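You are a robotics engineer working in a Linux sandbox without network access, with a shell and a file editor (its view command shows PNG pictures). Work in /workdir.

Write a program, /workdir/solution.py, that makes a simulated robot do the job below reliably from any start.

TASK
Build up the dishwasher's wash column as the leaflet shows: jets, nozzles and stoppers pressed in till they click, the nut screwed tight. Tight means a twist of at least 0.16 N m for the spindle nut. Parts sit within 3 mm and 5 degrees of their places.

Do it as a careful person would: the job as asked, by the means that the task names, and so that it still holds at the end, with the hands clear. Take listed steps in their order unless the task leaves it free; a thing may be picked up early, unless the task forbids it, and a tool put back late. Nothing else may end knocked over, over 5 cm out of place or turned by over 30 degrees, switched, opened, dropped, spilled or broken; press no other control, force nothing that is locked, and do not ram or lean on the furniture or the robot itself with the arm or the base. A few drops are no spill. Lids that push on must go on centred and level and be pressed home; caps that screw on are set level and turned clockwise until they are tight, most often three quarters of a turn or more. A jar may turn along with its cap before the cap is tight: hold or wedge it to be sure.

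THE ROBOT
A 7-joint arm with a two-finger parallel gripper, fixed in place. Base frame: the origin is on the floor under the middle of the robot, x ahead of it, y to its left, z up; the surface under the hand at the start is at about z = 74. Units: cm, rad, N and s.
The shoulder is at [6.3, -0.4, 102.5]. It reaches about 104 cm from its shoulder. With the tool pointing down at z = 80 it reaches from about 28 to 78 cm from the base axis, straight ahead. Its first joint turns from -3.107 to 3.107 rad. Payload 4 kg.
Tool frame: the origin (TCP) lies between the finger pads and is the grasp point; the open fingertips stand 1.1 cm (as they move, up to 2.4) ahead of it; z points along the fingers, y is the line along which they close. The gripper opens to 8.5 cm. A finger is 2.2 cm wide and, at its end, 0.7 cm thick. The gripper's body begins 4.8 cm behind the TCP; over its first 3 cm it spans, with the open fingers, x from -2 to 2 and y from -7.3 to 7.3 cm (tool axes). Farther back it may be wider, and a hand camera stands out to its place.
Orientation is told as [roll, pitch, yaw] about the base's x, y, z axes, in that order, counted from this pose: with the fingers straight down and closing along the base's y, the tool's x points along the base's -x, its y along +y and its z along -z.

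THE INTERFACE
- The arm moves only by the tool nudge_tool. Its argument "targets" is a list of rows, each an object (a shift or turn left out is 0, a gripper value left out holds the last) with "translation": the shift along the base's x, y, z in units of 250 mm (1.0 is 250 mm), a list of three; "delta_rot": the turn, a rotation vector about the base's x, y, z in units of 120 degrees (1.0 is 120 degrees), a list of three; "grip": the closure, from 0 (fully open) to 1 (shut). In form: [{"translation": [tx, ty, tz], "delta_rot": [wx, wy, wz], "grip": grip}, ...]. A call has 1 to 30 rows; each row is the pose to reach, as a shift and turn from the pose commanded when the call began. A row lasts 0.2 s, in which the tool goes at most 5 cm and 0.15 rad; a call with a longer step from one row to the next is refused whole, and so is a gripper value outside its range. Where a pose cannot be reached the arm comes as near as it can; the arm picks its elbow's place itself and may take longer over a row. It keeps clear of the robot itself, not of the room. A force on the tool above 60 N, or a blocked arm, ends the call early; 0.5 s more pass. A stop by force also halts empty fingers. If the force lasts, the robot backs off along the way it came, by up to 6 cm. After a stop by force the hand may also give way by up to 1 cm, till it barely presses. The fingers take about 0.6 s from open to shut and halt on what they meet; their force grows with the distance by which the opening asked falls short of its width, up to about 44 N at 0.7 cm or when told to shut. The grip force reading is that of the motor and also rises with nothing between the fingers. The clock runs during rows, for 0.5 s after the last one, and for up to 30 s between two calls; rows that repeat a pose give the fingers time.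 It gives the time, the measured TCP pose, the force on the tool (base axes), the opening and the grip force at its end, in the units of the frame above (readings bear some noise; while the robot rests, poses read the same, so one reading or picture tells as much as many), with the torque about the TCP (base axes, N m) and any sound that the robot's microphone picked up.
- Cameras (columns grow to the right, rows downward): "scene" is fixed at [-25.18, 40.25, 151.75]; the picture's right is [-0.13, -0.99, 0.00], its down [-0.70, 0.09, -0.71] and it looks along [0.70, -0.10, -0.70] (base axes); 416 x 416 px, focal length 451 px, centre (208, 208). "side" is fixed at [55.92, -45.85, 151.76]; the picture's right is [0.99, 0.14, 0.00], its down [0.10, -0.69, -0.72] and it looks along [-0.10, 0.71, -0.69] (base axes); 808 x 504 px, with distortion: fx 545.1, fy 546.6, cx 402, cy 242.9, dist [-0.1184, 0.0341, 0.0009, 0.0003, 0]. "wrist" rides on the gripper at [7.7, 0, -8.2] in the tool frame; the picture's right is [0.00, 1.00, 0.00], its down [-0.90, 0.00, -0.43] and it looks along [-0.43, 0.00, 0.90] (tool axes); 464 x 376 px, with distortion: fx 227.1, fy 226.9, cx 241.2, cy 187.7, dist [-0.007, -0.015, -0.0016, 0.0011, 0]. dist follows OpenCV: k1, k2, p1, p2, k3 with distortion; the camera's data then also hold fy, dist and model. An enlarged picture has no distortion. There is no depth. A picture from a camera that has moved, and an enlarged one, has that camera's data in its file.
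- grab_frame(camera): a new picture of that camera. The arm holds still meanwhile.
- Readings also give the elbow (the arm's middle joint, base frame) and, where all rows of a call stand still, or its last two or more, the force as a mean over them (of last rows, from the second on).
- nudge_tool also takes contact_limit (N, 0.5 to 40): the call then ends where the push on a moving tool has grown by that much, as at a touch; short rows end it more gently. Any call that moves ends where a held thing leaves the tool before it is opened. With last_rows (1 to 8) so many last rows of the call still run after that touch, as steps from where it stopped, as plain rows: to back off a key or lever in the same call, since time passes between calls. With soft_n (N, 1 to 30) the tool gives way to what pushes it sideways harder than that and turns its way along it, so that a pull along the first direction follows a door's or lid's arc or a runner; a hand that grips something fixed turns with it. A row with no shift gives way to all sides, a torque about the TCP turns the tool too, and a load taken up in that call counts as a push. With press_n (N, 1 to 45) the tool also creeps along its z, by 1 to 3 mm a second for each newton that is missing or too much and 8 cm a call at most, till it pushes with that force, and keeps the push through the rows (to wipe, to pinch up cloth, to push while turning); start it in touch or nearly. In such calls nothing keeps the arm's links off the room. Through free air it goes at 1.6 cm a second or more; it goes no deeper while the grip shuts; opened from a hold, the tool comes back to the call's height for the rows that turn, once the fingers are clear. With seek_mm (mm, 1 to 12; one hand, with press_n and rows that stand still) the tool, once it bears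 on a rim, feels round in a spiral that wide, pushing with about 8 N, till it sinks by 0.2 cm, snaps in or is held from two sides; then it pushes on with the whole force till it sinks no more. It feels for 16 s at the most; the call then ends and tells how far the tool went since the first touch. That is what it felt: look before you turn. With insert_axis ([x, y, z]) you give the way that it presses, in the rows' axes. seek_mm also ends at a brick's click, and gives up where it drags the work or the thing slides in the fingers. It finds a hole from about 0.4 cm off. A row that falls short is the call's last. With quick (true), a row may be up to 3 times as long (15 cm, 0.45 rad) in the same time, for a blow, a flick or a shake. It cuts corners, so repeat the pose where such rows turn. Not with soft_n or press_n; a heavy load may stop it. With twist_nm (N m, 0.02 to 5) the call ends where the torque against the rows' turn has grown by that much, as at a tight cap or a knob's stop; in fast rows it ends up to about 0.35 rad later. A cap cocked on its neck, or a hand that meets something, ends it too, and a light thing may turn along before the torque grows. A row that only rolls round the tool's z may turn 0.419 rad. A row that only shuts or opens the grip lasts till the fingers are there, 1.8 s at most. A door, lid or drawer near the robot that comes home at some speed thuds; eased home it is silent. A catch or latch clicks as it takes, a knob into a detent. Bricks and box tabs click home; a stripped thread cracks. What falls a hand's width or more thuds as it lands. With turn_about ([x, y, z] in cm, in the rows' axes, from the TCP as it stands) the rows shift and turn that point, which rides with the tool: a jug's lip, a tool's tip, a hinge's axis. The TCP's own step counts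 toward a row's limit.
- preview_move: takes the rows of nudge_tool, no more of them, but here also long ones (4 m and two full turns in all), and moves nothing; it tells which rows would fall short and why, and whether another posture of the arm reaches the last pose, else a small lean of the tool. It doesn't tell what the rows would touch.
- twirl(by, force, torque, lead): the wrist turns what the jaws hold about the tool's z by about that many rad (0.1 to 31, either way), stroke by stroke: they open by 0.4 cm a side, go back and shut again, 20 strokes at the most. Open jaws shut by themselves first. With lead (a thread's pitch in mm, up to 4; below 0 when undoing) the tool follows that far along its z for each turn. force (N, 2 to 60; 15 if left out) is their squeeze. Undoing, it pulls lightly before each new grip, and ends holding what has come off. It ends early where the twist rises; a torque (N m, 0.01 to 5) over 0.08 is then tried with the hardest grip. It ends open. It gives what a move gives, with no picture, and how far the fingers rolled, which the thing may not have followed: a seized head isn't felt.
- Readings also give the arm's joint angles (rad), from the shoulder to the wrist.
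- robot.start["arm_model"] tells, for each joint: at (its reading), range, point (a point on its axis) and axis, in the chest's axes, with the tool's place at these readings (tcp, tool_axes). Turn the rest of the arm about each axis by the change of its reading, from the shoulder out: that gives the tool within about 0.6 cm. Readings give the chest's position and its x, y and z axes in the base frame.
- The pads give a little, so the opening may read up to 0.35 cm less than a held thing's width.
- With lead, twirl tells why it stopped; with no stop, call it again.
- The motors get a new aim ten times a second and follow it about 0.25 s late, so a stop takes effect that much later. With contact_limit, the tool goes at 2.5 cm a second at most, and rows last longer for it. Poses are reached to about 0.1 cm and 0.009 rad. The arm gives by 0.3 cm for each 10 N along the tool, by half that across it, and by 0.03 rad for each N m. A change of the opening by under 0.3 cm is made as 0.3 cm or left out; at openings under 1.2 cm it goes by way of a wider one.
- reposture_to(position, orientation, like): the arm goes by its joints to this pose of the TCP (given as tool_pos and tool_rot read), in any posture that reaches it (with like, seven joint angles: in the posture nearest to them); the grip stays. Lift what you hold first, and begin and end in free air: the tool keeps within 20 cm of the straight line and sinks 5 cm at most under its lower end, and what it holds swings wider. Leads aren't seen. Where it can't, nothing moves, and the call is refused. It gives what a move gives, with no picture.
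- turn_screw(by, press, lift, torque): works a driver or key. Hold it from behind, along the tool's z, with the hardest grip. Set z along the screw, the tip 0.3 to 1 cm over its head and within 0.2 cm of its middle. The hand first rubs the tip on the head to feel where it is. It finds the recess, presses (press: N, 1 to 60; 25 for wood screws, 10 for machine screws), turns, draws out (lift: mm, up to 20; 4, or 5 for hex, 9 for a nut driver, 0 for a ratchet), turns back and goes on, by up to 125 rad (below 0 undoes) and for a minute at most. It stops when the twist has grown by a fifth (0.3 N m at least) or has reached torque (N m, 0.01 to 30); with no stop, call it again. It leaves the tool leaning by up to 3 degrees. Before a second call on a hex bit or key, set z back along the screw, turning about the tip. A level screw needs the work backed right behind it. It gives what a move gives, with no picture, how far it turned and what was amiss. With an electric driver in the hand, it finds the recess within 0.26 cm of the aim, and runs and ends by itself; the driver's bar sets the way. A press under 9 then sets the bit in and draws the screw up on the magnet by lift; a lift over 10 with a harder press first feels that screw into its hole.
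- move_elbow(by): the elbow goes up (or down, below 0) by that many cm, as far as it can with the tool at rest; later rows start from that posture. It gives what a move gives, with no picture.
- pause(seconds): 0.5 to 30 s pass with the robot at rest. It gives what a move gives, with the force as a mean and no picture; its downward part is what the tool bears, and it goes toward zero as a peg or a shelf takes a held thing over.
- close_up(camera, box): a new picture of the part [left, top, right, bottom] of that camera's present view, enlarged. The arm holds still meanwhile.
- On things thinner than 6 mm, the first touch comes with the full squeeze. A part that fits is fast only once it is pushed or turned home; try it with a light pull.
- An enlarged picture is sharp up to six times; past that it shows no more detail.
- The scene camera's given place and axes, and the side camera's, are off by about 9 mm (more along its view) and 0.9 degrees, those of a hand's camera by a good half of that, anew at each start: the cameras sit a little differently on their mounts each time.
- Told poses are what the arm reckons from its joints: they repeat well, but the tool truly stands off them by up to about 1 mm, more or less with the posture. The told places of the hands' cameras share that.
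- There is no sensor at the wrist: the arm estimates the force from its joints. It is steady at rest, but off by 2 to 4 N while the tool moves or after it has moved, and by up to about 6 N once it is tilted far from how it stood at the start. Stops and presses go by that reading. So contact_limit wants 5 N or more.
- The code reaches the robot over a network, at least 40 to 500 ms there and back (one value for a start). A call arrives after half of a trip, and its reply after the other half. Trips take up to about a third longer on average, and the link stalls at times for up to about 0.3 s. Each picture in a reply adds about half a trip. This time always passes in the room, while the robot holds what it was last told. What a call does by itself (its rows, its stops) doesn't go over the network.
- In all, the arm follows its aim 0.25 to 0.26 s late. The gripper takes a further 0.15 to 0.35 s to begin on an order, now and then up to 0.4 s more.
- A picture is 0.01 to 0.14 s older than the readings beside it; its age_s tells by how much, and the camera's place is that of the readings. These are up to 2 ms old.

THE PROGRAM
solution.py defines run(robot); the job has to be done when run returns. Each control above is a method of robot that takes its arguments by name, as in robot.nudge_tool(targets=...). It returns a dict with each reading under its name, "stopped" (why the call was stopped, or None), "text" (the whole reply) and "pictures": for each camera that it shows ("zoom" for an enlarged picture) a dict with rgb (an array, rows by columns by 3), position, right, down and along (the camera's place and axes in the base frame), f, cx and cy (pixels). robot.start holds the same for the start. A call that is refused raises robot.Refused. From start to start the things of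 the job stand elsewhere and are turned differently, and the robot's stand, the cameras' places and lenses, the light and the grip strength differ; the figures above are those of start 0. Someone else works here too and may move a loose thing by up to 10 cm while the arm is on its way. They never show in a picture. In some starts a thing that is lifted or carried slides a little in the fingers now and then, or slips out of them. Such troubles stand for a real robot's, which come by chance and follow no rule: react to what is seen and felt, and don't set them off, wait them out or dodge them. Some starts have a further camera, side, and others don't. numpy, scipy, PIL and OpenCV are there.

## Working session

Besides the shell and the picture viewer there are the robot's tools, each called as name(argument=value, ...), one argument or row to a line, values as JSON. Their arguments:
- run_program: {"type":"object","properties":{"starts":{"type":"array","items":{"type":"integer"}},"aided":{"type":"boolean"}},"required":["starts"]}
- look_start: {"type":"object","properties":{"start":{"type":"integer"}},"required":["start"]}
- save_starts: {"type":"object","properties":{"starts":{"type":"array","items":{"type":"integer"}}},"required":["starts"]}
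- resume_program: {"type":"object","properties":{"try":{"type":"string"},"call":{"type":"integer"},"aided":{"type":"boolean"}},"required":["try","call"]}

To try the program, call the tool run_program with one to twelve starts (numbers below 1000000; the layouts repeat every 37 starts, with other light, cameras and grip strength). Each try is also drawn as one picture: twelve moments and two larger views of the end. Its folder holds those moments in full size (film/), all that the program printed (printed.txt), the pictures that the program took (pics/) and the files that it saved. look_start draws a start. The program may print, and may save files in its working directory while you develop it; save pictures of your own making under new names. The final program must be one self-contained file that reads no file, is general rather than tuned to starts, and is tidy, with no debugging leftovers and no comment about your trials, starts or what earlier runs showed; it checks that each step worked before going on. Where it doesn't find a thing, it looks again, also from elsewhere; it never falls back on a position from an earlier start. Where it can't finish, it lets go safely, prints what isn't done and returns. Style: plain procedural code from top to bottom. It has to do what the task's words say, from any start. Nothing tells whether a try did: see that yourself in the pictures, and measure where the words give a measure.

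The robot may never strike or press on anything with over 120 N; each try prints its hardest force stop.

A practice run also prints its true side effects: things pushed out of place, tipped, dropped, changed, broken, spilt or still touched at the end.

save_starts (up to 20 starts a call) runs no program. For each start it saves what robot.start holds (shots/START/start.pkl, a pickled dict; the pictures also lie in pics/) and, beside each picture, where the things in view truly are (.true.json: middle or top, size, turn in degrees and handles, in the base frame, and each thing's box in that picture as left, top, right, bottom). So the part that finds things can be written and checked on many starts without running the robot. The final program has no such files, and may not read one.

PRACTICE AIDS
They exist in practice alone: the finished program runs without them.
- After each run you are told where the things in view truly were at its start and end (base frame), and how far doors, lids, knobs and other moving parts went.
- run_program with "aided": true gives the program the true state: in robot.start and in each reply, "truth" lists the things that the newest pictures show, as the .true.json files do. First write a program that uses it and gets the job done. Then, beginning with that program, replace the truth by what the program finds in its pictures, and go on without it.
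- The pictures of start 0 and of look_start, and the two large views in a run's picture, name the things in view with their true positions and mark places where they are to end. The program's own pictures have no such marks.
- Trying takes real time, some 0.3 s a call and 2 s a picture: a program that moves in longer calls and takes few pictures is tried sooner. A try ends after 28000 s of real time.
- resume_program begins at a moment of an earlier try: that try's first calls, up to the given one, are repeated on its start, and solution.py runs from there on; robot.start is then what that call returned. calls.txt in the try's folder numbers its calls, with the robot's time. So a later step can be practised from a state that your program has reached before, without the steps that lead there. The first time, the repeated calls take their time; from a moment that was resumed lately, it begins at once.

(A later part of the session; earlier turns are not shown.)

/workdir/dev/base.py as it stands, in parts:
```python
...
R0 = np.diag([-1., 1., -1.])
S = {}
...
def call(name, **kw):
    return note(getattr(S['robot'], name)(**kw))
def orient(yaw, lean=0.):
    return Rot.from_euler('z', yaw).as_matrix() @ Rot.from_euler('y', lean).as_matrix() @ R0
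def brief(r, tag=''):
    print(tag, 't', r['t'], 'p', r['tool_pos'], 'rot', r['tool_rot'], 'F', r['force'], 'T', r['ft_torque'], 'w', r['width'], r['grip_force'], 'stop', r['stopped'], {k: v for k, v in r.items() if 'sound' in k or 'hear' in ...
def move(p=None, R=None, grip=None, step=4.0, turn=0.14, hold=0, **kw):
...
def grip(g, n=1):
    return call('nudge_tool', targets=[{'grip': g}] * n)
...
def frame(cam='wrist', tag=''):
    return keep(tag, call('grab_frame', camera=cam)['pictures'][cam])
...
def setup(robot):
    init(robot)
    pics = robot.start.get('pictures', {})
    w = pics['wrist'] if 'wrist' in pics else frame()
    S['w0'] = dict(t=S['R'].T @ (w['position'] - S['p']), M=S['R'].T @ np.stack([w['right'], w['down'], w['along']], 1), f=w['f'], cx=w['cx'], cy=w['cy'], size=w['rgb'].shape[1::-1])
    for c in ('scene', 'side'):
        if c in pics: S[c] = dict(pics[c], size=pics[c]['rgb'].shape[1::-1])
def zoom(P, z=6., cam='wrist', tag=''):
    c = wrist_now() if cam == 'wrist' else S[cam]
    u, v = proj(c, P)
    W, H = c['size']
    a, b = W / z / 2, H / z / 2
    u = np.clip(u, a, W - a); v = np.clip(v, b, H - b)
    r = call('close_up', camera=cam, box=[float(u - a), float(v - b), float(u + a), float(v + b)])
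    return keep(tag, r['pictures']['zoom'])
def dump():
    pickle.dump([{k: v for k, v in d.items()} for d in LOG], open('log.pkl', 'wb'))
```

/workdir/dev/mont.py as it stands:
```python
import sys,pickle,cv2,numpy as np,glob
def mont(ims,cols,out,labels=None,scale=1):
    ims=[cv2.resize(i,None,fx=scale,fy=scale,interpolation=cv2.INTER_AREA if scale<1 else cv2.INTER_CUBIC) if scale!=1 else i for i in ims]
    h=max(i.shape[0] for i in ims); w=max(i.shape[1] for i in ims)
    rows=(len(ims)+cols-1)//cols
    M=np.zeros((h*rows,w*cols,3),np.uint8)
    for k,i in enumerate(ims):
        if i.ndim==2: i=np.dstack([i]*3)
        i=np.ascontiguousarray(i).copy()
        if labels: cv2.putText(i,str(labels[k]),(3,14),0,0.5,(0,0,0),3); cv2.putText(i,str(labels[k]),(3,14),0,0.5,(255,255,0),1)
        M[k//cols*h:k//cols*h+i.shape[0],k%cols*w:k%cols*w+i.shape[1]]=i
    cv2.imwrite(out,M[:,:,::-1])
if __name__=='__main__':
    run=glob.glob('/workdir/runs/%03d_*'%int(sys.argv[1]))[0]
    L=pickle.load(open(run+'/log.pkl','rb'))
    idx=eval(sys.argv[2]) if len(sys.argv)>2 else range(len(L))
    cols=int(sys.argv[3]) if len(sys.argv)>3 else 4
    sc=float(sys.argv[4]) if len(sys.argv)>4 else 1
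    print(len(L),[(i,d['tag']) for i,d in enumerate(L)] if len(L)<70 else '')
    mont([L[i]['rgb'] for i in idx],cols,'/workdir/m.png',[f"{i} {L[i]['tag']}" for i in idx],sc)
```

View /workdir/m1.png

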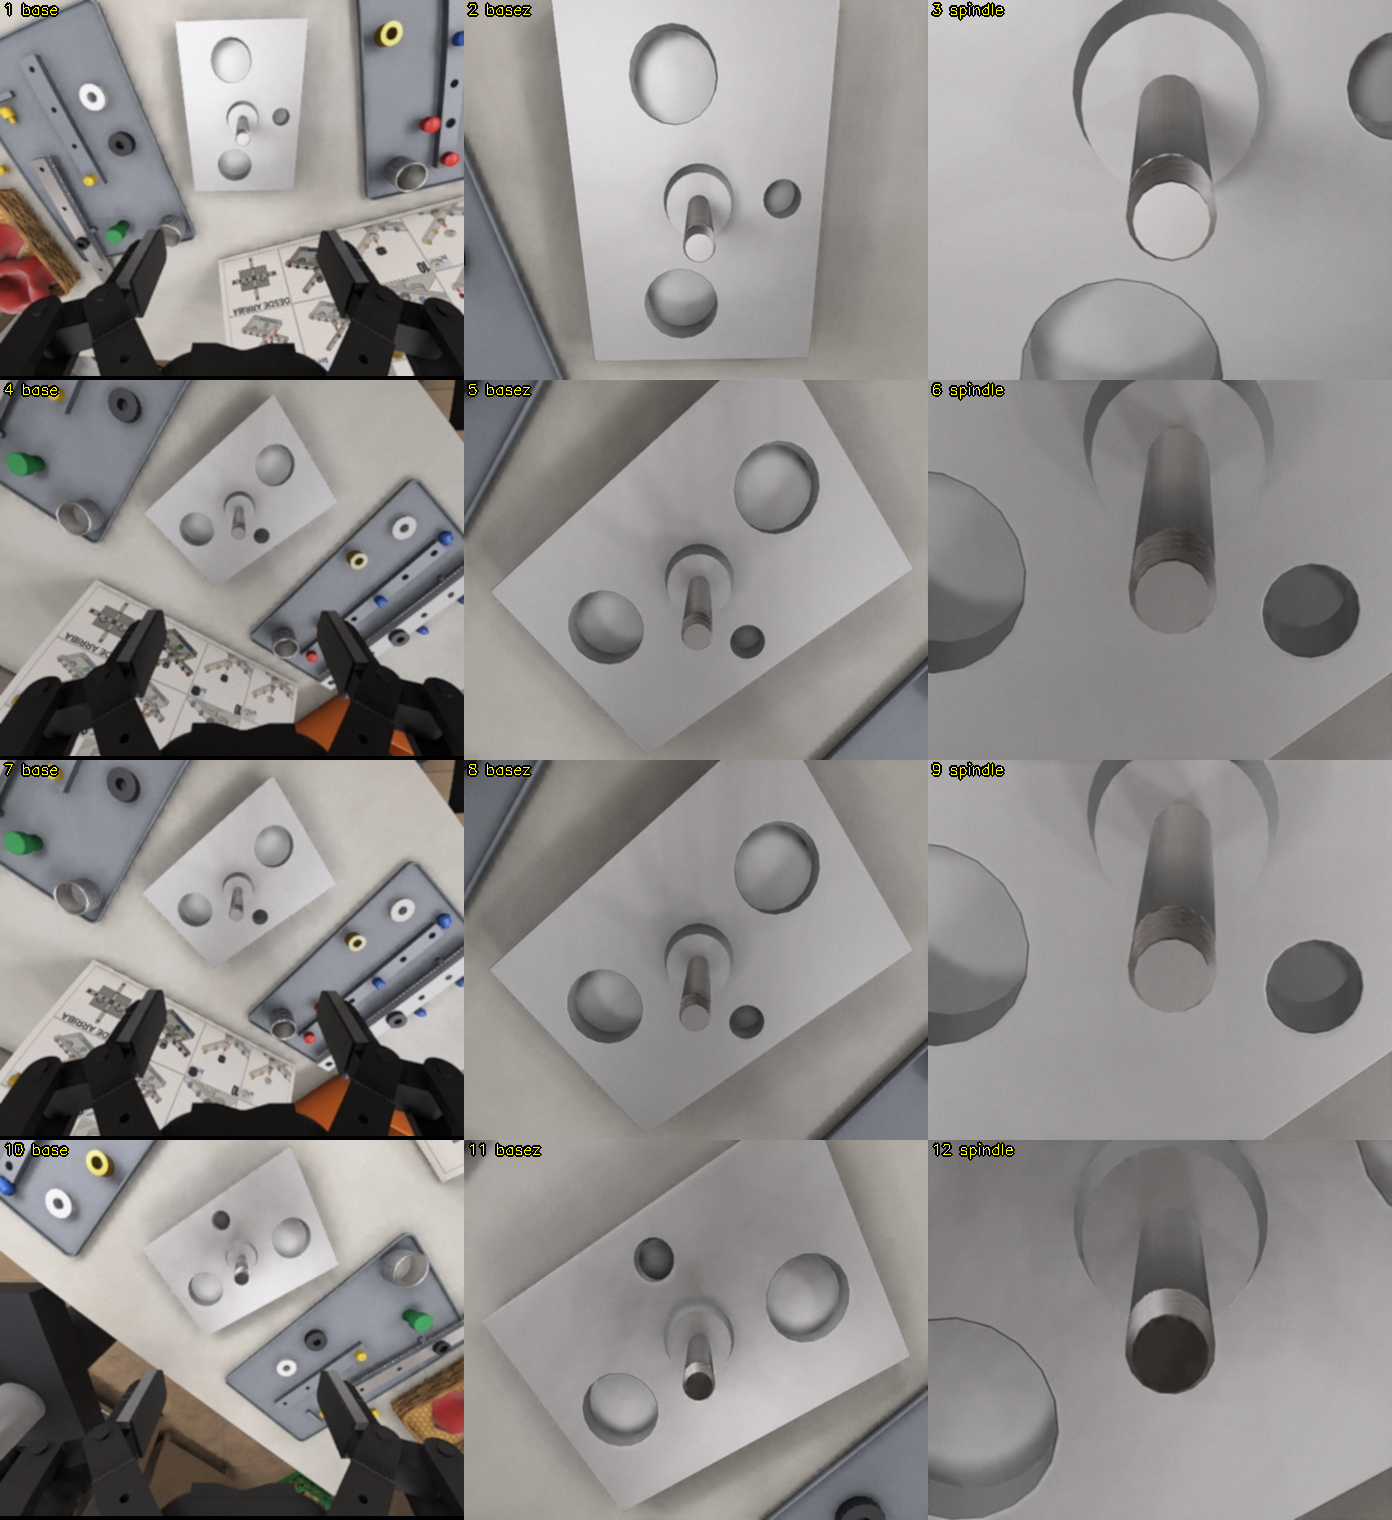

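View /workdir/m.png

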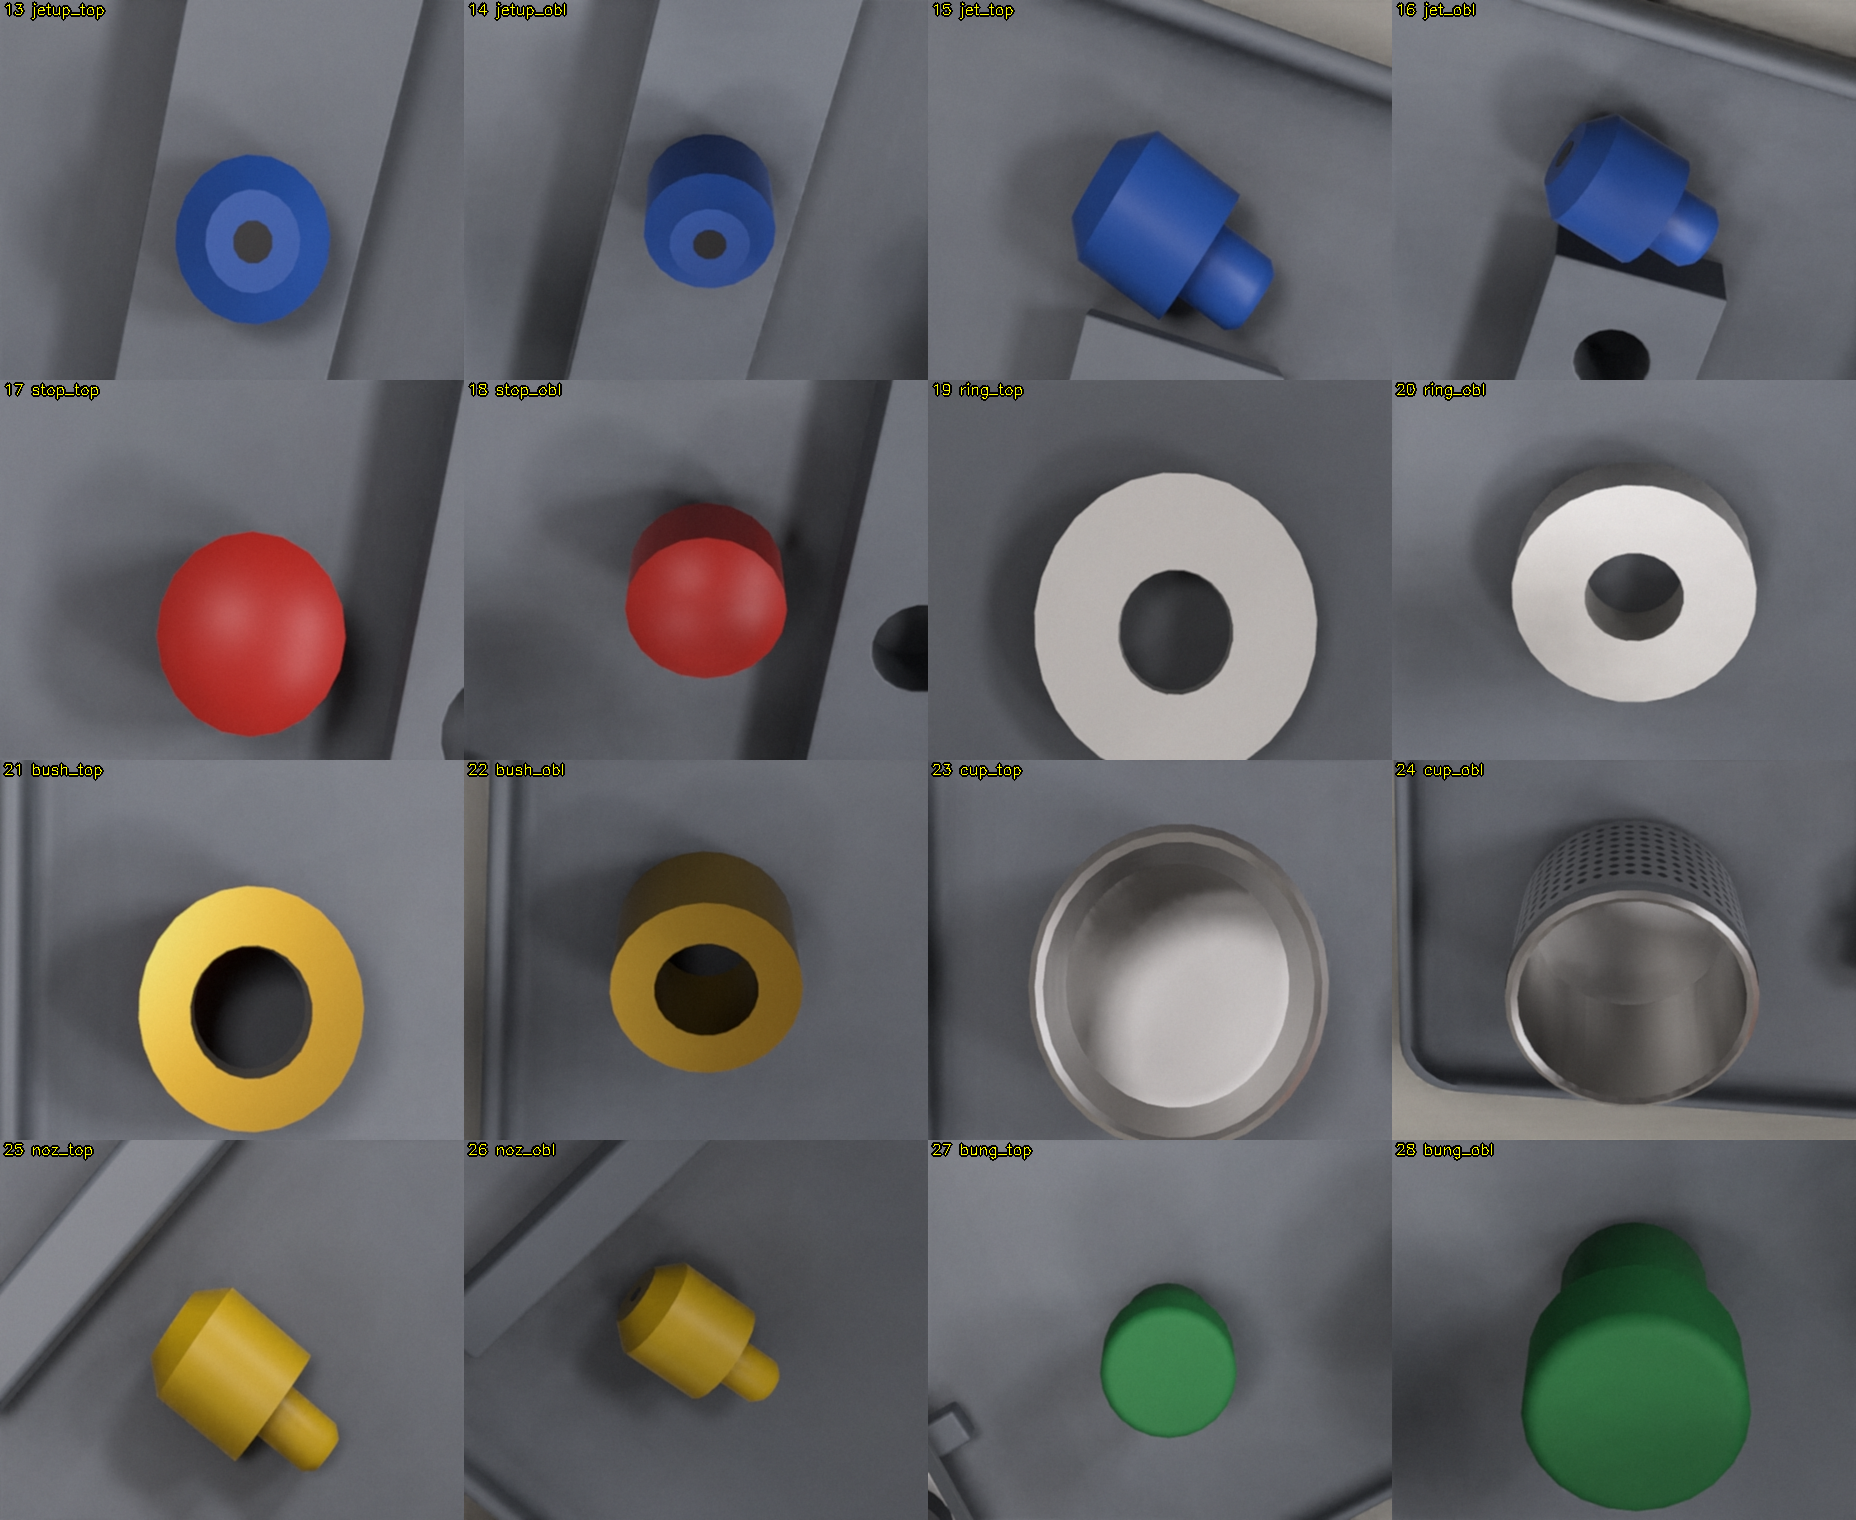

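```bash
cd /workdir; python3 dev/mont.py 3 "[30,32,34,35,36,37,38,39]" 2; cp m.png m1.png; python3 dev/mont.py 3 "[29,31,33]" 3 1.4
```

```text
40 [(0, 'start'), (1, 'base'), (2, 'basez'), (3, 'spindle'), (4, 'base'), (5, 'basez'), (6, 'spindle'), (7, 'base'), (8, 'basez'), (9, 'spindle'), (10, 'base'), (11, 'basez'), (12, 'spindle'), (13, 'jetup_top'), (14, 'jetup_obl'), (15, 'jet_top'), (16, 'jet_obl'), (17, 'stop_top'), (18, 'stop_obl'), (19, 'ring_top'), (20, 'ring_obl'), (21, 'bush_top'), (22, 'bush_obl'), (23, 'cup_top'), (24, 'cup_obl'), (25, 'noz_top'), (26, 'noz_obl'), (27, 'bung_top'), (28, 'bung_obl'), (29, 'fingers'), (30, 'gside'), (31, 'fingers'), (32, 'gside'), (33, 'fingers'), (34, 'gside'), (35, 'gside'), (36, 'gside'), (37, 'gside'), (38, 'gside'), (39, 'gside')]
40 [(0, 'start'), (1, 'base'), (2, 'basez'), (3, 'spindle'), (4, 'base'), (5, 'basez'), (6, 'spindle'), (7, 'base'), (8, 'basez'), (9, 'spindle'), (10, 'base'), (11, 'basez'), (12, 'spindle'), (13, 'jetup_top'), (14, 'jetup_obl'), (15, 'jet_top'), (16, 'jet_obl'), (17, 'stop_top'), (18, 'stop_obl'), (19, 'ring_top'), (20, 'ring_obl'), (21, 'bush_top'), (22, 'bush_obl'), (23, 'cup_top'), (24, 'cup_obl'), (25, 'noz_top'), (26, 'noz_obl'), (27, 'bung_top'), (28, 'bung_obl'), (29, 'fingers'), (30, 'gside'), (31, 'fingers'), (32, 'gside'), (33, 'fingers'), (34, 'gside'), (35, 'gside'), (36, 'gside'), (37, 'gside'), (38, 'gside'), (39, 'gside')]
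```

View /workdir/m1.png

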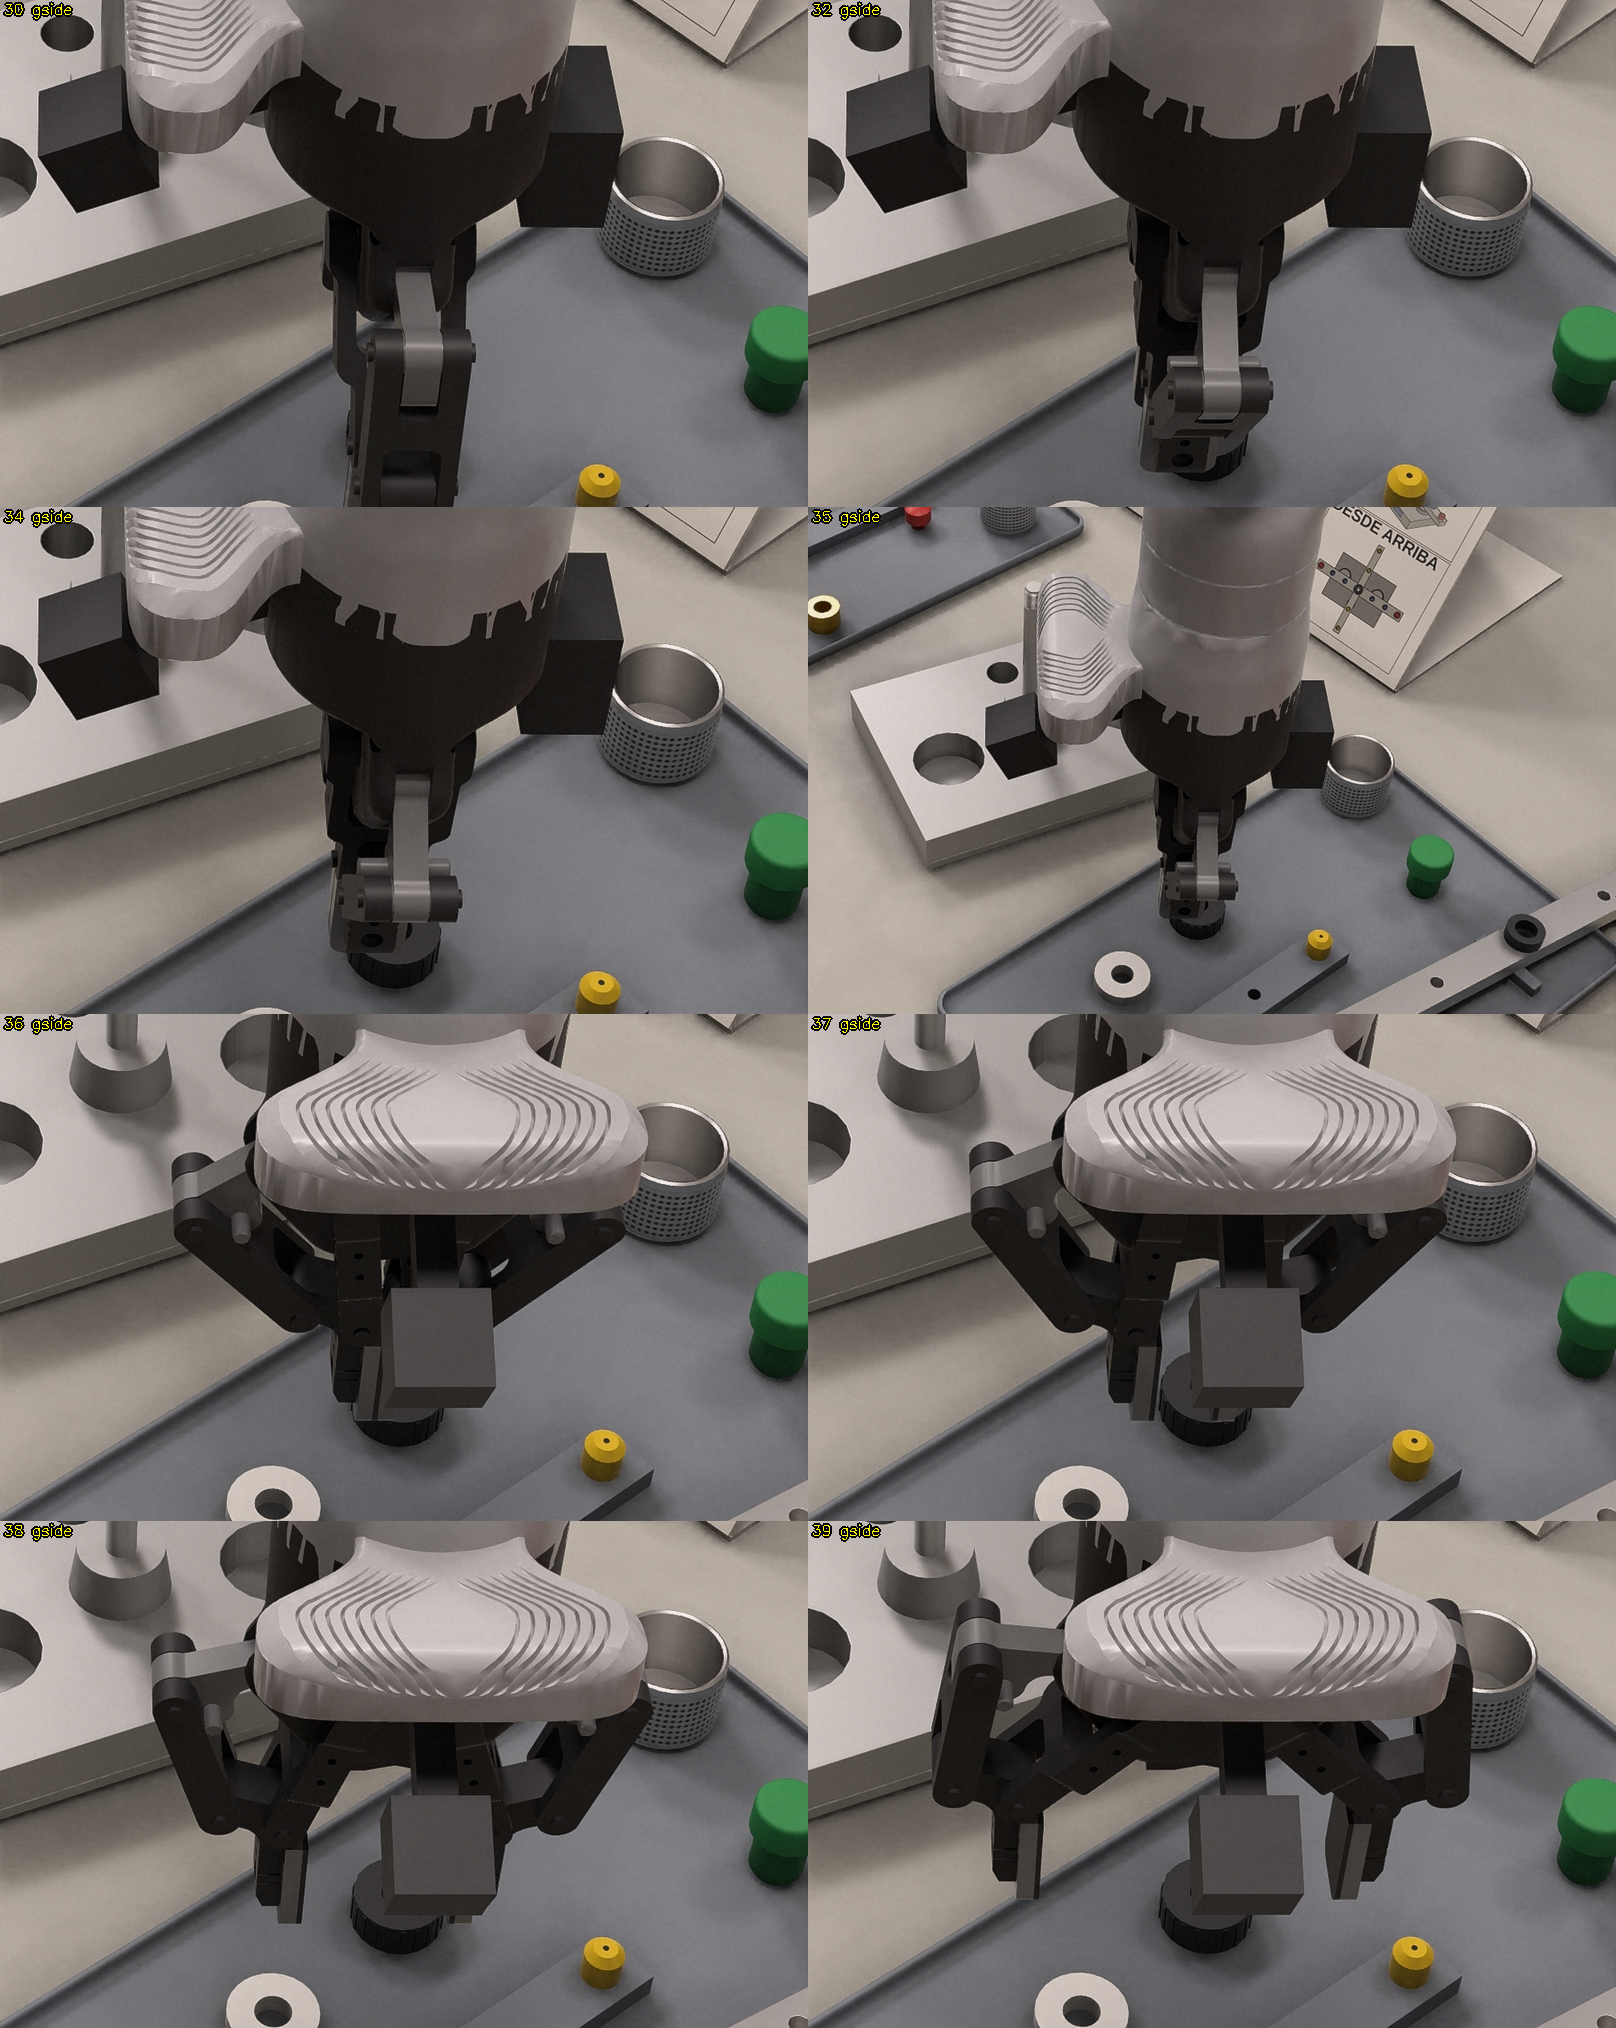

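View /workdir/m.png

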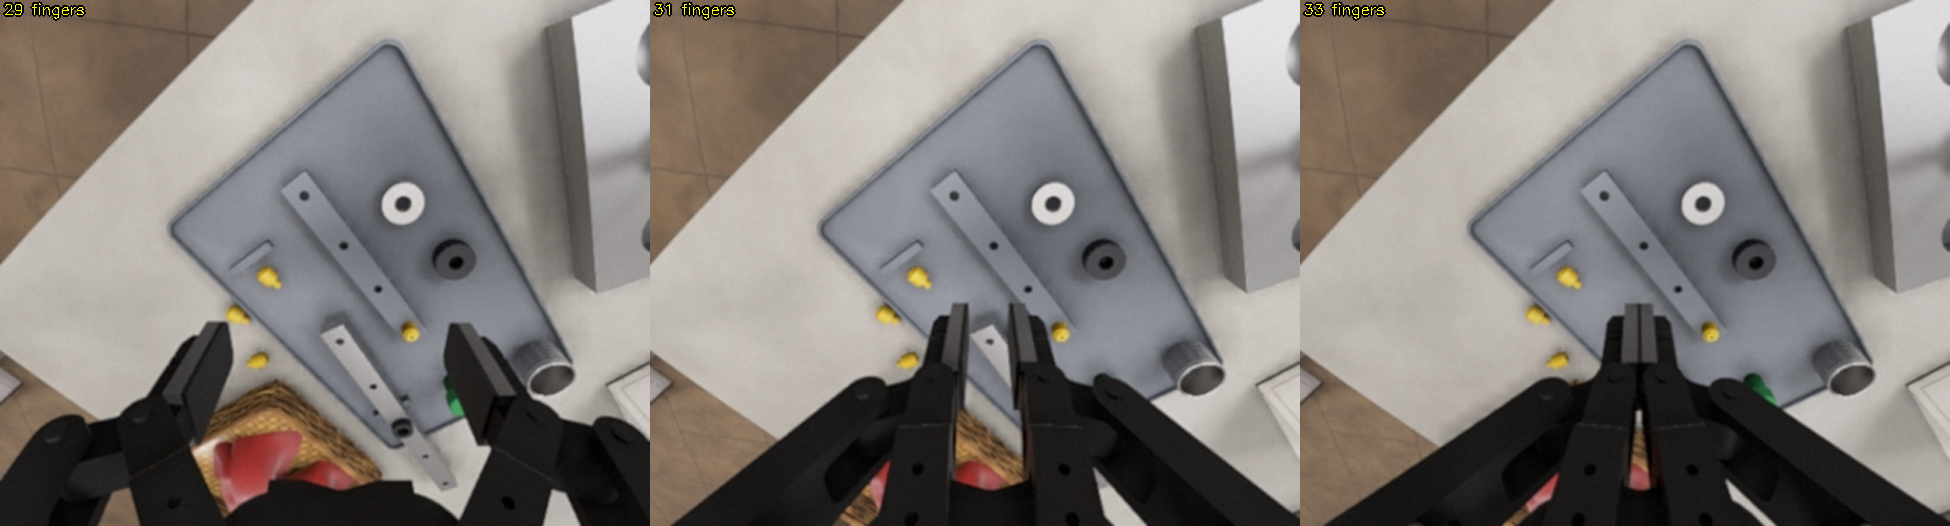

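```bash
cd /workdir; python3 - <<'E'
import json,glob,pickle,numpy as np
import cv2
img=np.full((1100,1100,3),255,np.uint8)
col={'wash column':(0,0,0),'filter cup':(128,128,128),'drain bung':(0,160,0),'slip ring':(200,200,0),'spacer bush':(0,120,200),'wash arm':(255,0,255),'rinse arm':(160,0,160),'wash jet':(255,0,0),'arm stopper':(0,0,255),'rinse nozzle':(0,200,255)}
for i in range(20):
    s=pickle.load(open(f'shots/{i}/start.pkl','rb'))
    c=s['pictures']['scene']; aim=c['position']+c['along']*(74-c['position'][2])/c['along'][2]
    seen={}
    for f in glob.glob(f'shots/{i}/pics/*.true.json'):
        for t in json.load(open(f))['things']: seen[(t['name'],tuple(t['centre']))]=t
    T=list(seen.values())
    r=[np.hypot(*t['centre'][:2]) for t in T]; a=[np.degrees(np.arctan2(t['centre'][1],t['centre'][0])) for t in T]
    w=s['pictures']['wrist']
    print(i,'aim',aim[:2].round(1),'az %.0f'%np.degrees(np.arctan2(aim[1],aim[0])),'r %.0f..%.0f az %.0f..%.0f'%(min(r),max(r),min(a),max(a)),s['chest position'],s['tool_rot'],s['joint angles'],w['f'],w['rgb'].shape,[ (t['yaw']) for t in T if 'arm' in t['name'] and 'stop' not in t['name']], sum(t['tilt']>20 for t in T))
    for t in T:
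        x,y=t['centre'][:2]
        cv2.circle(img,(int(800-y*8),int(900-x*8)),4,col.get(t['name'],(0,255,0)),-1 if i!=19 else 1)
cv2.circle(img,(800,900),10,(0,0,0),2)
for r in (30,50,70,78): cv2.circle(img,(800,900),r*8,(200,200,200),1)
cv2.imwrite('m.png',img)
E
```

```text
0 aim [52.5 29.7] az 30 r 40..79 az 0..75 [0.01, 0.01, 102.48] [0.0, -0.002, 0.002] [0.663, 0.454, -0.028, 1.26, 0.012, 1.428, 2.452] 227.1 (376, 464, 3) [45.0, -142.0] 4
1 aim [45.9 36.6] az 39 r 35..78 az -4..67 [-0.01, -0.0, 102.5] [0.0, 0.0, 0.0] [1.154, 0.237, -0.014, 1.421, 0.003, 1.484, 1.974] 227.1 (376, 464, 3) [45.0, -136.0] 5
2 aim [46.1 42.6] az 43 r 48..80 az 10..76 [0.01, -0.01, 102.5] [0.0, 0.0, 0.002] [1.033, 0.452, -0.009, 1.428, 0.005, 1.262, 2.1] 227.1 (376, 464, 3) [45.0, 45.0] 6
3 aim [56.5 27.3] az 26 r 39..81 az -6..68 [-0.0, -0.01, 102.48] [0.002, 0.0, 0.002] [-0.016, 0.22, 0.419, 1.477, -0.091, 1.466, -2.705] 227.1 (376, 464, 3) [45.0, 45.0] 6
4 aim [32.1 42.4] az 53 r 46..78 az 9..81 [-0.01, 0.0, 102.46] [0.0, 0.0, 0.0] [1.08, 0.307, -0.035, 1.531, 0.01, 1.306, 2.026] 227.1 (376, 464, 3) [43.0, 45.0] 5
5 aim [47.2 32.6] az 35 r 46..85 az -0..69 [-0.0, -0.01, 102.48] [0.0, 0.0, 0.0] [1.131, 0.372, -0.005, 1.487, 0.002, 1.283, 2.005] 227.1 (376, 464, 3) [54.0, 45.0] 4
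6 aim [58.8 36.2] az 32 r 57..80 az 0..71 [0.0, 0.01, 102.48] [0.0, 0.002, 0.002] [0.438, 0.435, -0.264, 1.332, 0.112, 1.389, 2.445] 227.1 (376, 464, 3) [45.0, 45.0] 5
7 aim [53.3 32.7] az 32 r 48..80 az 7..72 [0.0, -0.0, 102.47] [0.002, 0.0, 0.0] [-0.562, 0.412, -1.23, 1.581, 0.391, 1.426, 2.442] 227.1 (376, 464, 3) [45.0, 45.0] 5
8 aim [52.2 31.9] az 31 r 45..75 az 11..80 [-0.01, -0.0, 102.49] [0.002, 0.0, 0.002] [1.187, 0.297, -0.017, 1.41, 0.005, 1.433, 1.937] 227.1 (376, 464, 3) [45.0, 45.0] 6
9 aim [46.3 27.3] az 31 r 34..72 az 0..79 [-0.01, -0.01, 102.48] [0.0, 0.001, 0.0] [-0.531, 0.611, -0.925, 1.389, 0.487, 1.379, 2.745] 227.1 (376, 464, 3) [45.0, 45.0] 4
10 aim [59.5 25.8] az 23 r 45..83 az 7..65 [0.01, -0.0, 102.48] [0.002, 0.0, 0.002] [-0.108, 0.567, -0.761, 1.408, 0.393, 1.319, 2.47] 227.1 (376, 464, 3) [45.0, 45.0] 4
11 aim [52.4 35.8] az 34 r 54..78 az 8..73 [-0.0, -0.01, 102.49] [0.0, 0.0, 0.0] [-0.571, 0.414, -1.164, 1.44, 0.379, 1.532, 2.566] 227.1 (376, 464, 3) [45.0, 45.0] 4
12 aim [55.7 47.1] az 40 r 49..98 az 7..66 [0.01, -0.0, 102.48] [0.0, 0.0, 0.002] [1.1, 0.311, -0.002, 1.534, 0.0, 1.299, 2.04] 227.1 (376, 464, 3) [45.0, 45.0] 5
13 aim [46.  18.6] az 22 r 41..78 az -1..71 [0.0, 0.01, 102.49] [0.0, 0.0, 0.002] [0.962, 0.3, -0.023, 1.576, 0.007, 1.265, 2.157] 227.1 (376, 464, 3) [45.0, 45.0] 5
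14 aim [54.7 34.2] az 32 r 47..77 az 2..77 [0.01, 0.01, 102.46] [0.0, 0.0, 0.0] [1.091, 0.291, -0.024, 1.461, 0.007, 1.389, 2.026] 227.1 (376, 464, 3) [45.0, 45.0] 4
15 aim [43.  29.2] az 34 r 39..70 az 0..74 [0.0, 0.0, 102.48] [0.0, 0.002, 0.0] [1.279, 0.321, -0.003, 1.47, 0.0, 1.353, 1.859] 227.1 (376, 464, 3) [45.0, 45.0] 5
16 aim [50.  40.9] az 39 r 44..76 az 7..74 [-0.01, -0.01, 102.47] [0.0, 0.002, 0.002] [0.524, 0.813, 1.398, 1.408, -0.796, 1.56, -2.33] 227.1 (376, 464, 3) [45.0, 45.0] 5
17 aim [34.7 44.5] az 52 r 44..73 az 12..83 [-0.01, -0.0, 102.48] [0.0, 0.0, 0.0] [1.546, 0.377, -0.019, 1.492, 0.007, 1.272, 1.576] 227.1 (376, 464, 3) [45.0, 45.0] 5
18 aim [49.3 32.8] az 34 r 40..79 az 3..74 [0.01, 0.01, 102.47] [-0.002, -0.002, 0.002] [-0.058, 0.326, -0.668, 1.62, 0.211, 1.267, 2.492] 227.1 (376, 464, 3) [45.0, 45.0] 5
19 aim [ 57.6 -20.4] az -19 r 33..74 az -59..20 [0.02, 0.01, 102.48] [-0.002, 0.0, 0.0] [-0.49, 0.459, 0.351, 1.267, -0.152, 1.44, -2.316] 227.1 (376, 464, 3) [0.0, 0.0] 5
```

View /workdir/m.png

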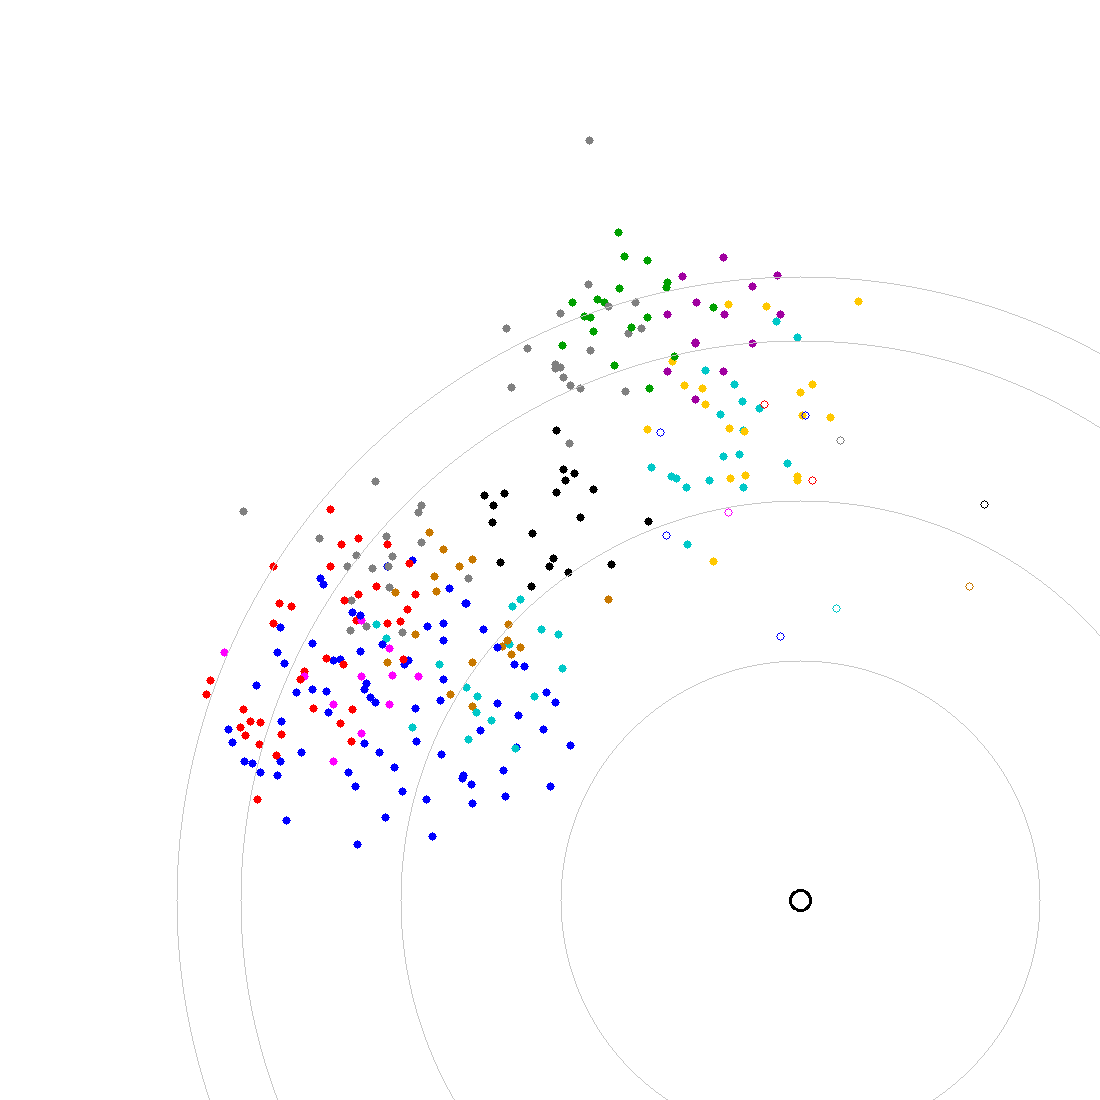

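```bash
cd /workdir/dev; cat >> base.py <<'E'
AX = np.array([6., 0.])
def wrap(a): return (a + np.pi) % (2 * np.pi) - np.pi
def azim(p): return np.arctan2(p[1] - AX[1], p[0] - AX[0])
def att(h, lean=0.): return orient(h + np.pi, lean)
def heading(R): return np.arctan2(R[0, 1], -R[1, 1])
def leanof(R):
    h = heading(R); return np.arctan2(R[0, 2] * np.cos(h) + R[1, 2] * np.sin(h), -R[2, 2])
def rows_to(path, grip=None, **kw):
    p0, Ra = S['p'], S['R']
    while path:
        rows = []
        for p, R in path[:30]:
            w = Rot.from_matrix(R @ Ra.T).as_rotvec()
            if rows and np.linalg.norm(w) > 2.8: break
            rows.append({'translation': list((p - p0) / 25), 'delta_rot': list(w / np.radians(120))})
            if grip is not None: rows[-1]['grip'] = grip
        r = call('nudge_tool', targets=rows, **kw)
        p0, Ra = path[len(rows) - 1]; path = path[len(rows):]
        if r['stopped']: break
    return r
def go(p, h, lean=0., grip=None):
    p = np.array(p, float); p0 = S['p']
    a0, a1 = azim(p0), azim(p)
    h0 = a0 + wrap(heading(S['R']) - a0); h1 = a1 + wrap(h - a1); l0 = leanof(S['R'])
    n = int(max(np.linalg.norm(p - p0) / 4, np.hypot(h1 - h0, lean - l0) / 0.13)) + 1
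    return rows_to([(p0 + f * (p - p0), att(h0 + f * (h1 - h0), l0 + f * (lean - l0))) for f in np.arange(1, n + 1) / n], grip)
def polar(r, a, z): return np.array([AX[0] + r * np.cos(a), AX[1] + r * np.sin(a), z])
CAM = np.array([7.7, 0, -8.2])
def cam_to(c, h, lean=0.): return go(np.array(c, float) - att(h, lean) @ CAM, h, lean)
def rpy(R): return [float(v) for v in Rot.from_matrix(R @ R0).as_euler('xyz')]
E
cat > e2.py <<'E'
def run(robot):
    setup(robot)
    T=robot.start['truth']
    sc=S['scene']; aim=sc['position']+sc['along']*(74-sc['position'][2])/sc['along'][2]; a0=azim(aim)
    move(S['p']+[0,0,112-S['p'][2]])
    lean=np.radians(14)
    for k,a in enumerate(a0+np.radians(np.linspace(52,-52,8))):
        h=a-np.pi/2
        if k==0:
            p=polar(58,a,119)-att(h,lean)@CAM
            r=call('reposture_to',position=[float(v) for v in p],orientation=rpy(att(h,lean)),like=[float(a),0.6,0,1.1,0,1.4,-1.57])
            brief(r); print(r['joint angles'])
        r=cam_to(polar(58,a,119),h,lean); print(r['joint angles'], r['stopped'])
        frame(tag='wide')
        zoom(polar(42,a-0.08,74),2.1,tag='inner'); zoom(polar(78,a-0.04,74),2.1,tag='outer')
    c=np.array([t for t in T if t['name']=='wash column'][0]['centre']); c[2]=0; az=azim(c)
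    go(c+[0,0,108],az-2.4)
    for h in [-2.4,-0.8,0.8,2.4]:
        r=go(c+[0,0,99]-att(az+h)[:,0]*3,az+h); print(r['joint angles'], r['stopped'])
        zoom(c+[0,0,78],2.0,tag='cal'); zoom(c+[0,0,88.3],6,tag='spindle')
    for h,l in [(1.57,0.6),(1.57,-0.25),(-1.57,-0.25),(-1.57,0.6)]:
        R=att(az+h,l)
        r=go(c+[0,0,79]-R[:,2]*22-R[:,0]*3,az+h,l); print(r['joint angles'], r['stopped'])
        zoom(c+[0,0,79],2.0,tag='cal')
    go(c+[0,0,100],az-1.57); p=polar(np.hypot(*(c[:2]-AX))-12,az,92); go(p+[0,0,8],az-1.57); go(p,az-1.57)
    for g in [0,0.5,0.8]:
        r=grip(g,3); print(r['width'])
        w=r['width']
        if g<0.7:
            for s in (-1,1): zoom(S['p']+S['R']@[0.5,s*(w/2+0.3),1.0],4,tag='tip')
        else: zoom(S['p']+S['R']@[0.5,0,1.5],4,tag='tip')
    # accuracy
    rng=np.random.default_rng(0)
    R=att(az-1.57)
    for k in range(4):
        q=p+rng.uniform(-3,3,3)
        for j in range(4):
            r=move(q,R,hold=k%2*2); print(k,j,(S['p']-q).round(2),Rot.from_matrix(S['R']@R.T).as_rotvec().round(3),r['force'])
    for j in range(5):
        r=call('nudge_tool',targets=[{}]); print('still',(S['p']-q).round(2))
    for j in range(6):
        r=call('nudge_tool',targets=[{'translation':[0.02/25,0,0]}]); print('dx',(S['p']-q).round(2))
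    for j in range(6):
        r=call('nudge_tool',targets=[{'translation':[0,0,-0.3/25]}]); print('dz',(S['p']-q).round(2))
    print(r['joint angles'],r['elbow']); r=call('move_elbow',by=20); print(r['text'])
    dump()
E
cat base.py e2.py > ../solution.py
```

```text
(no output)
```

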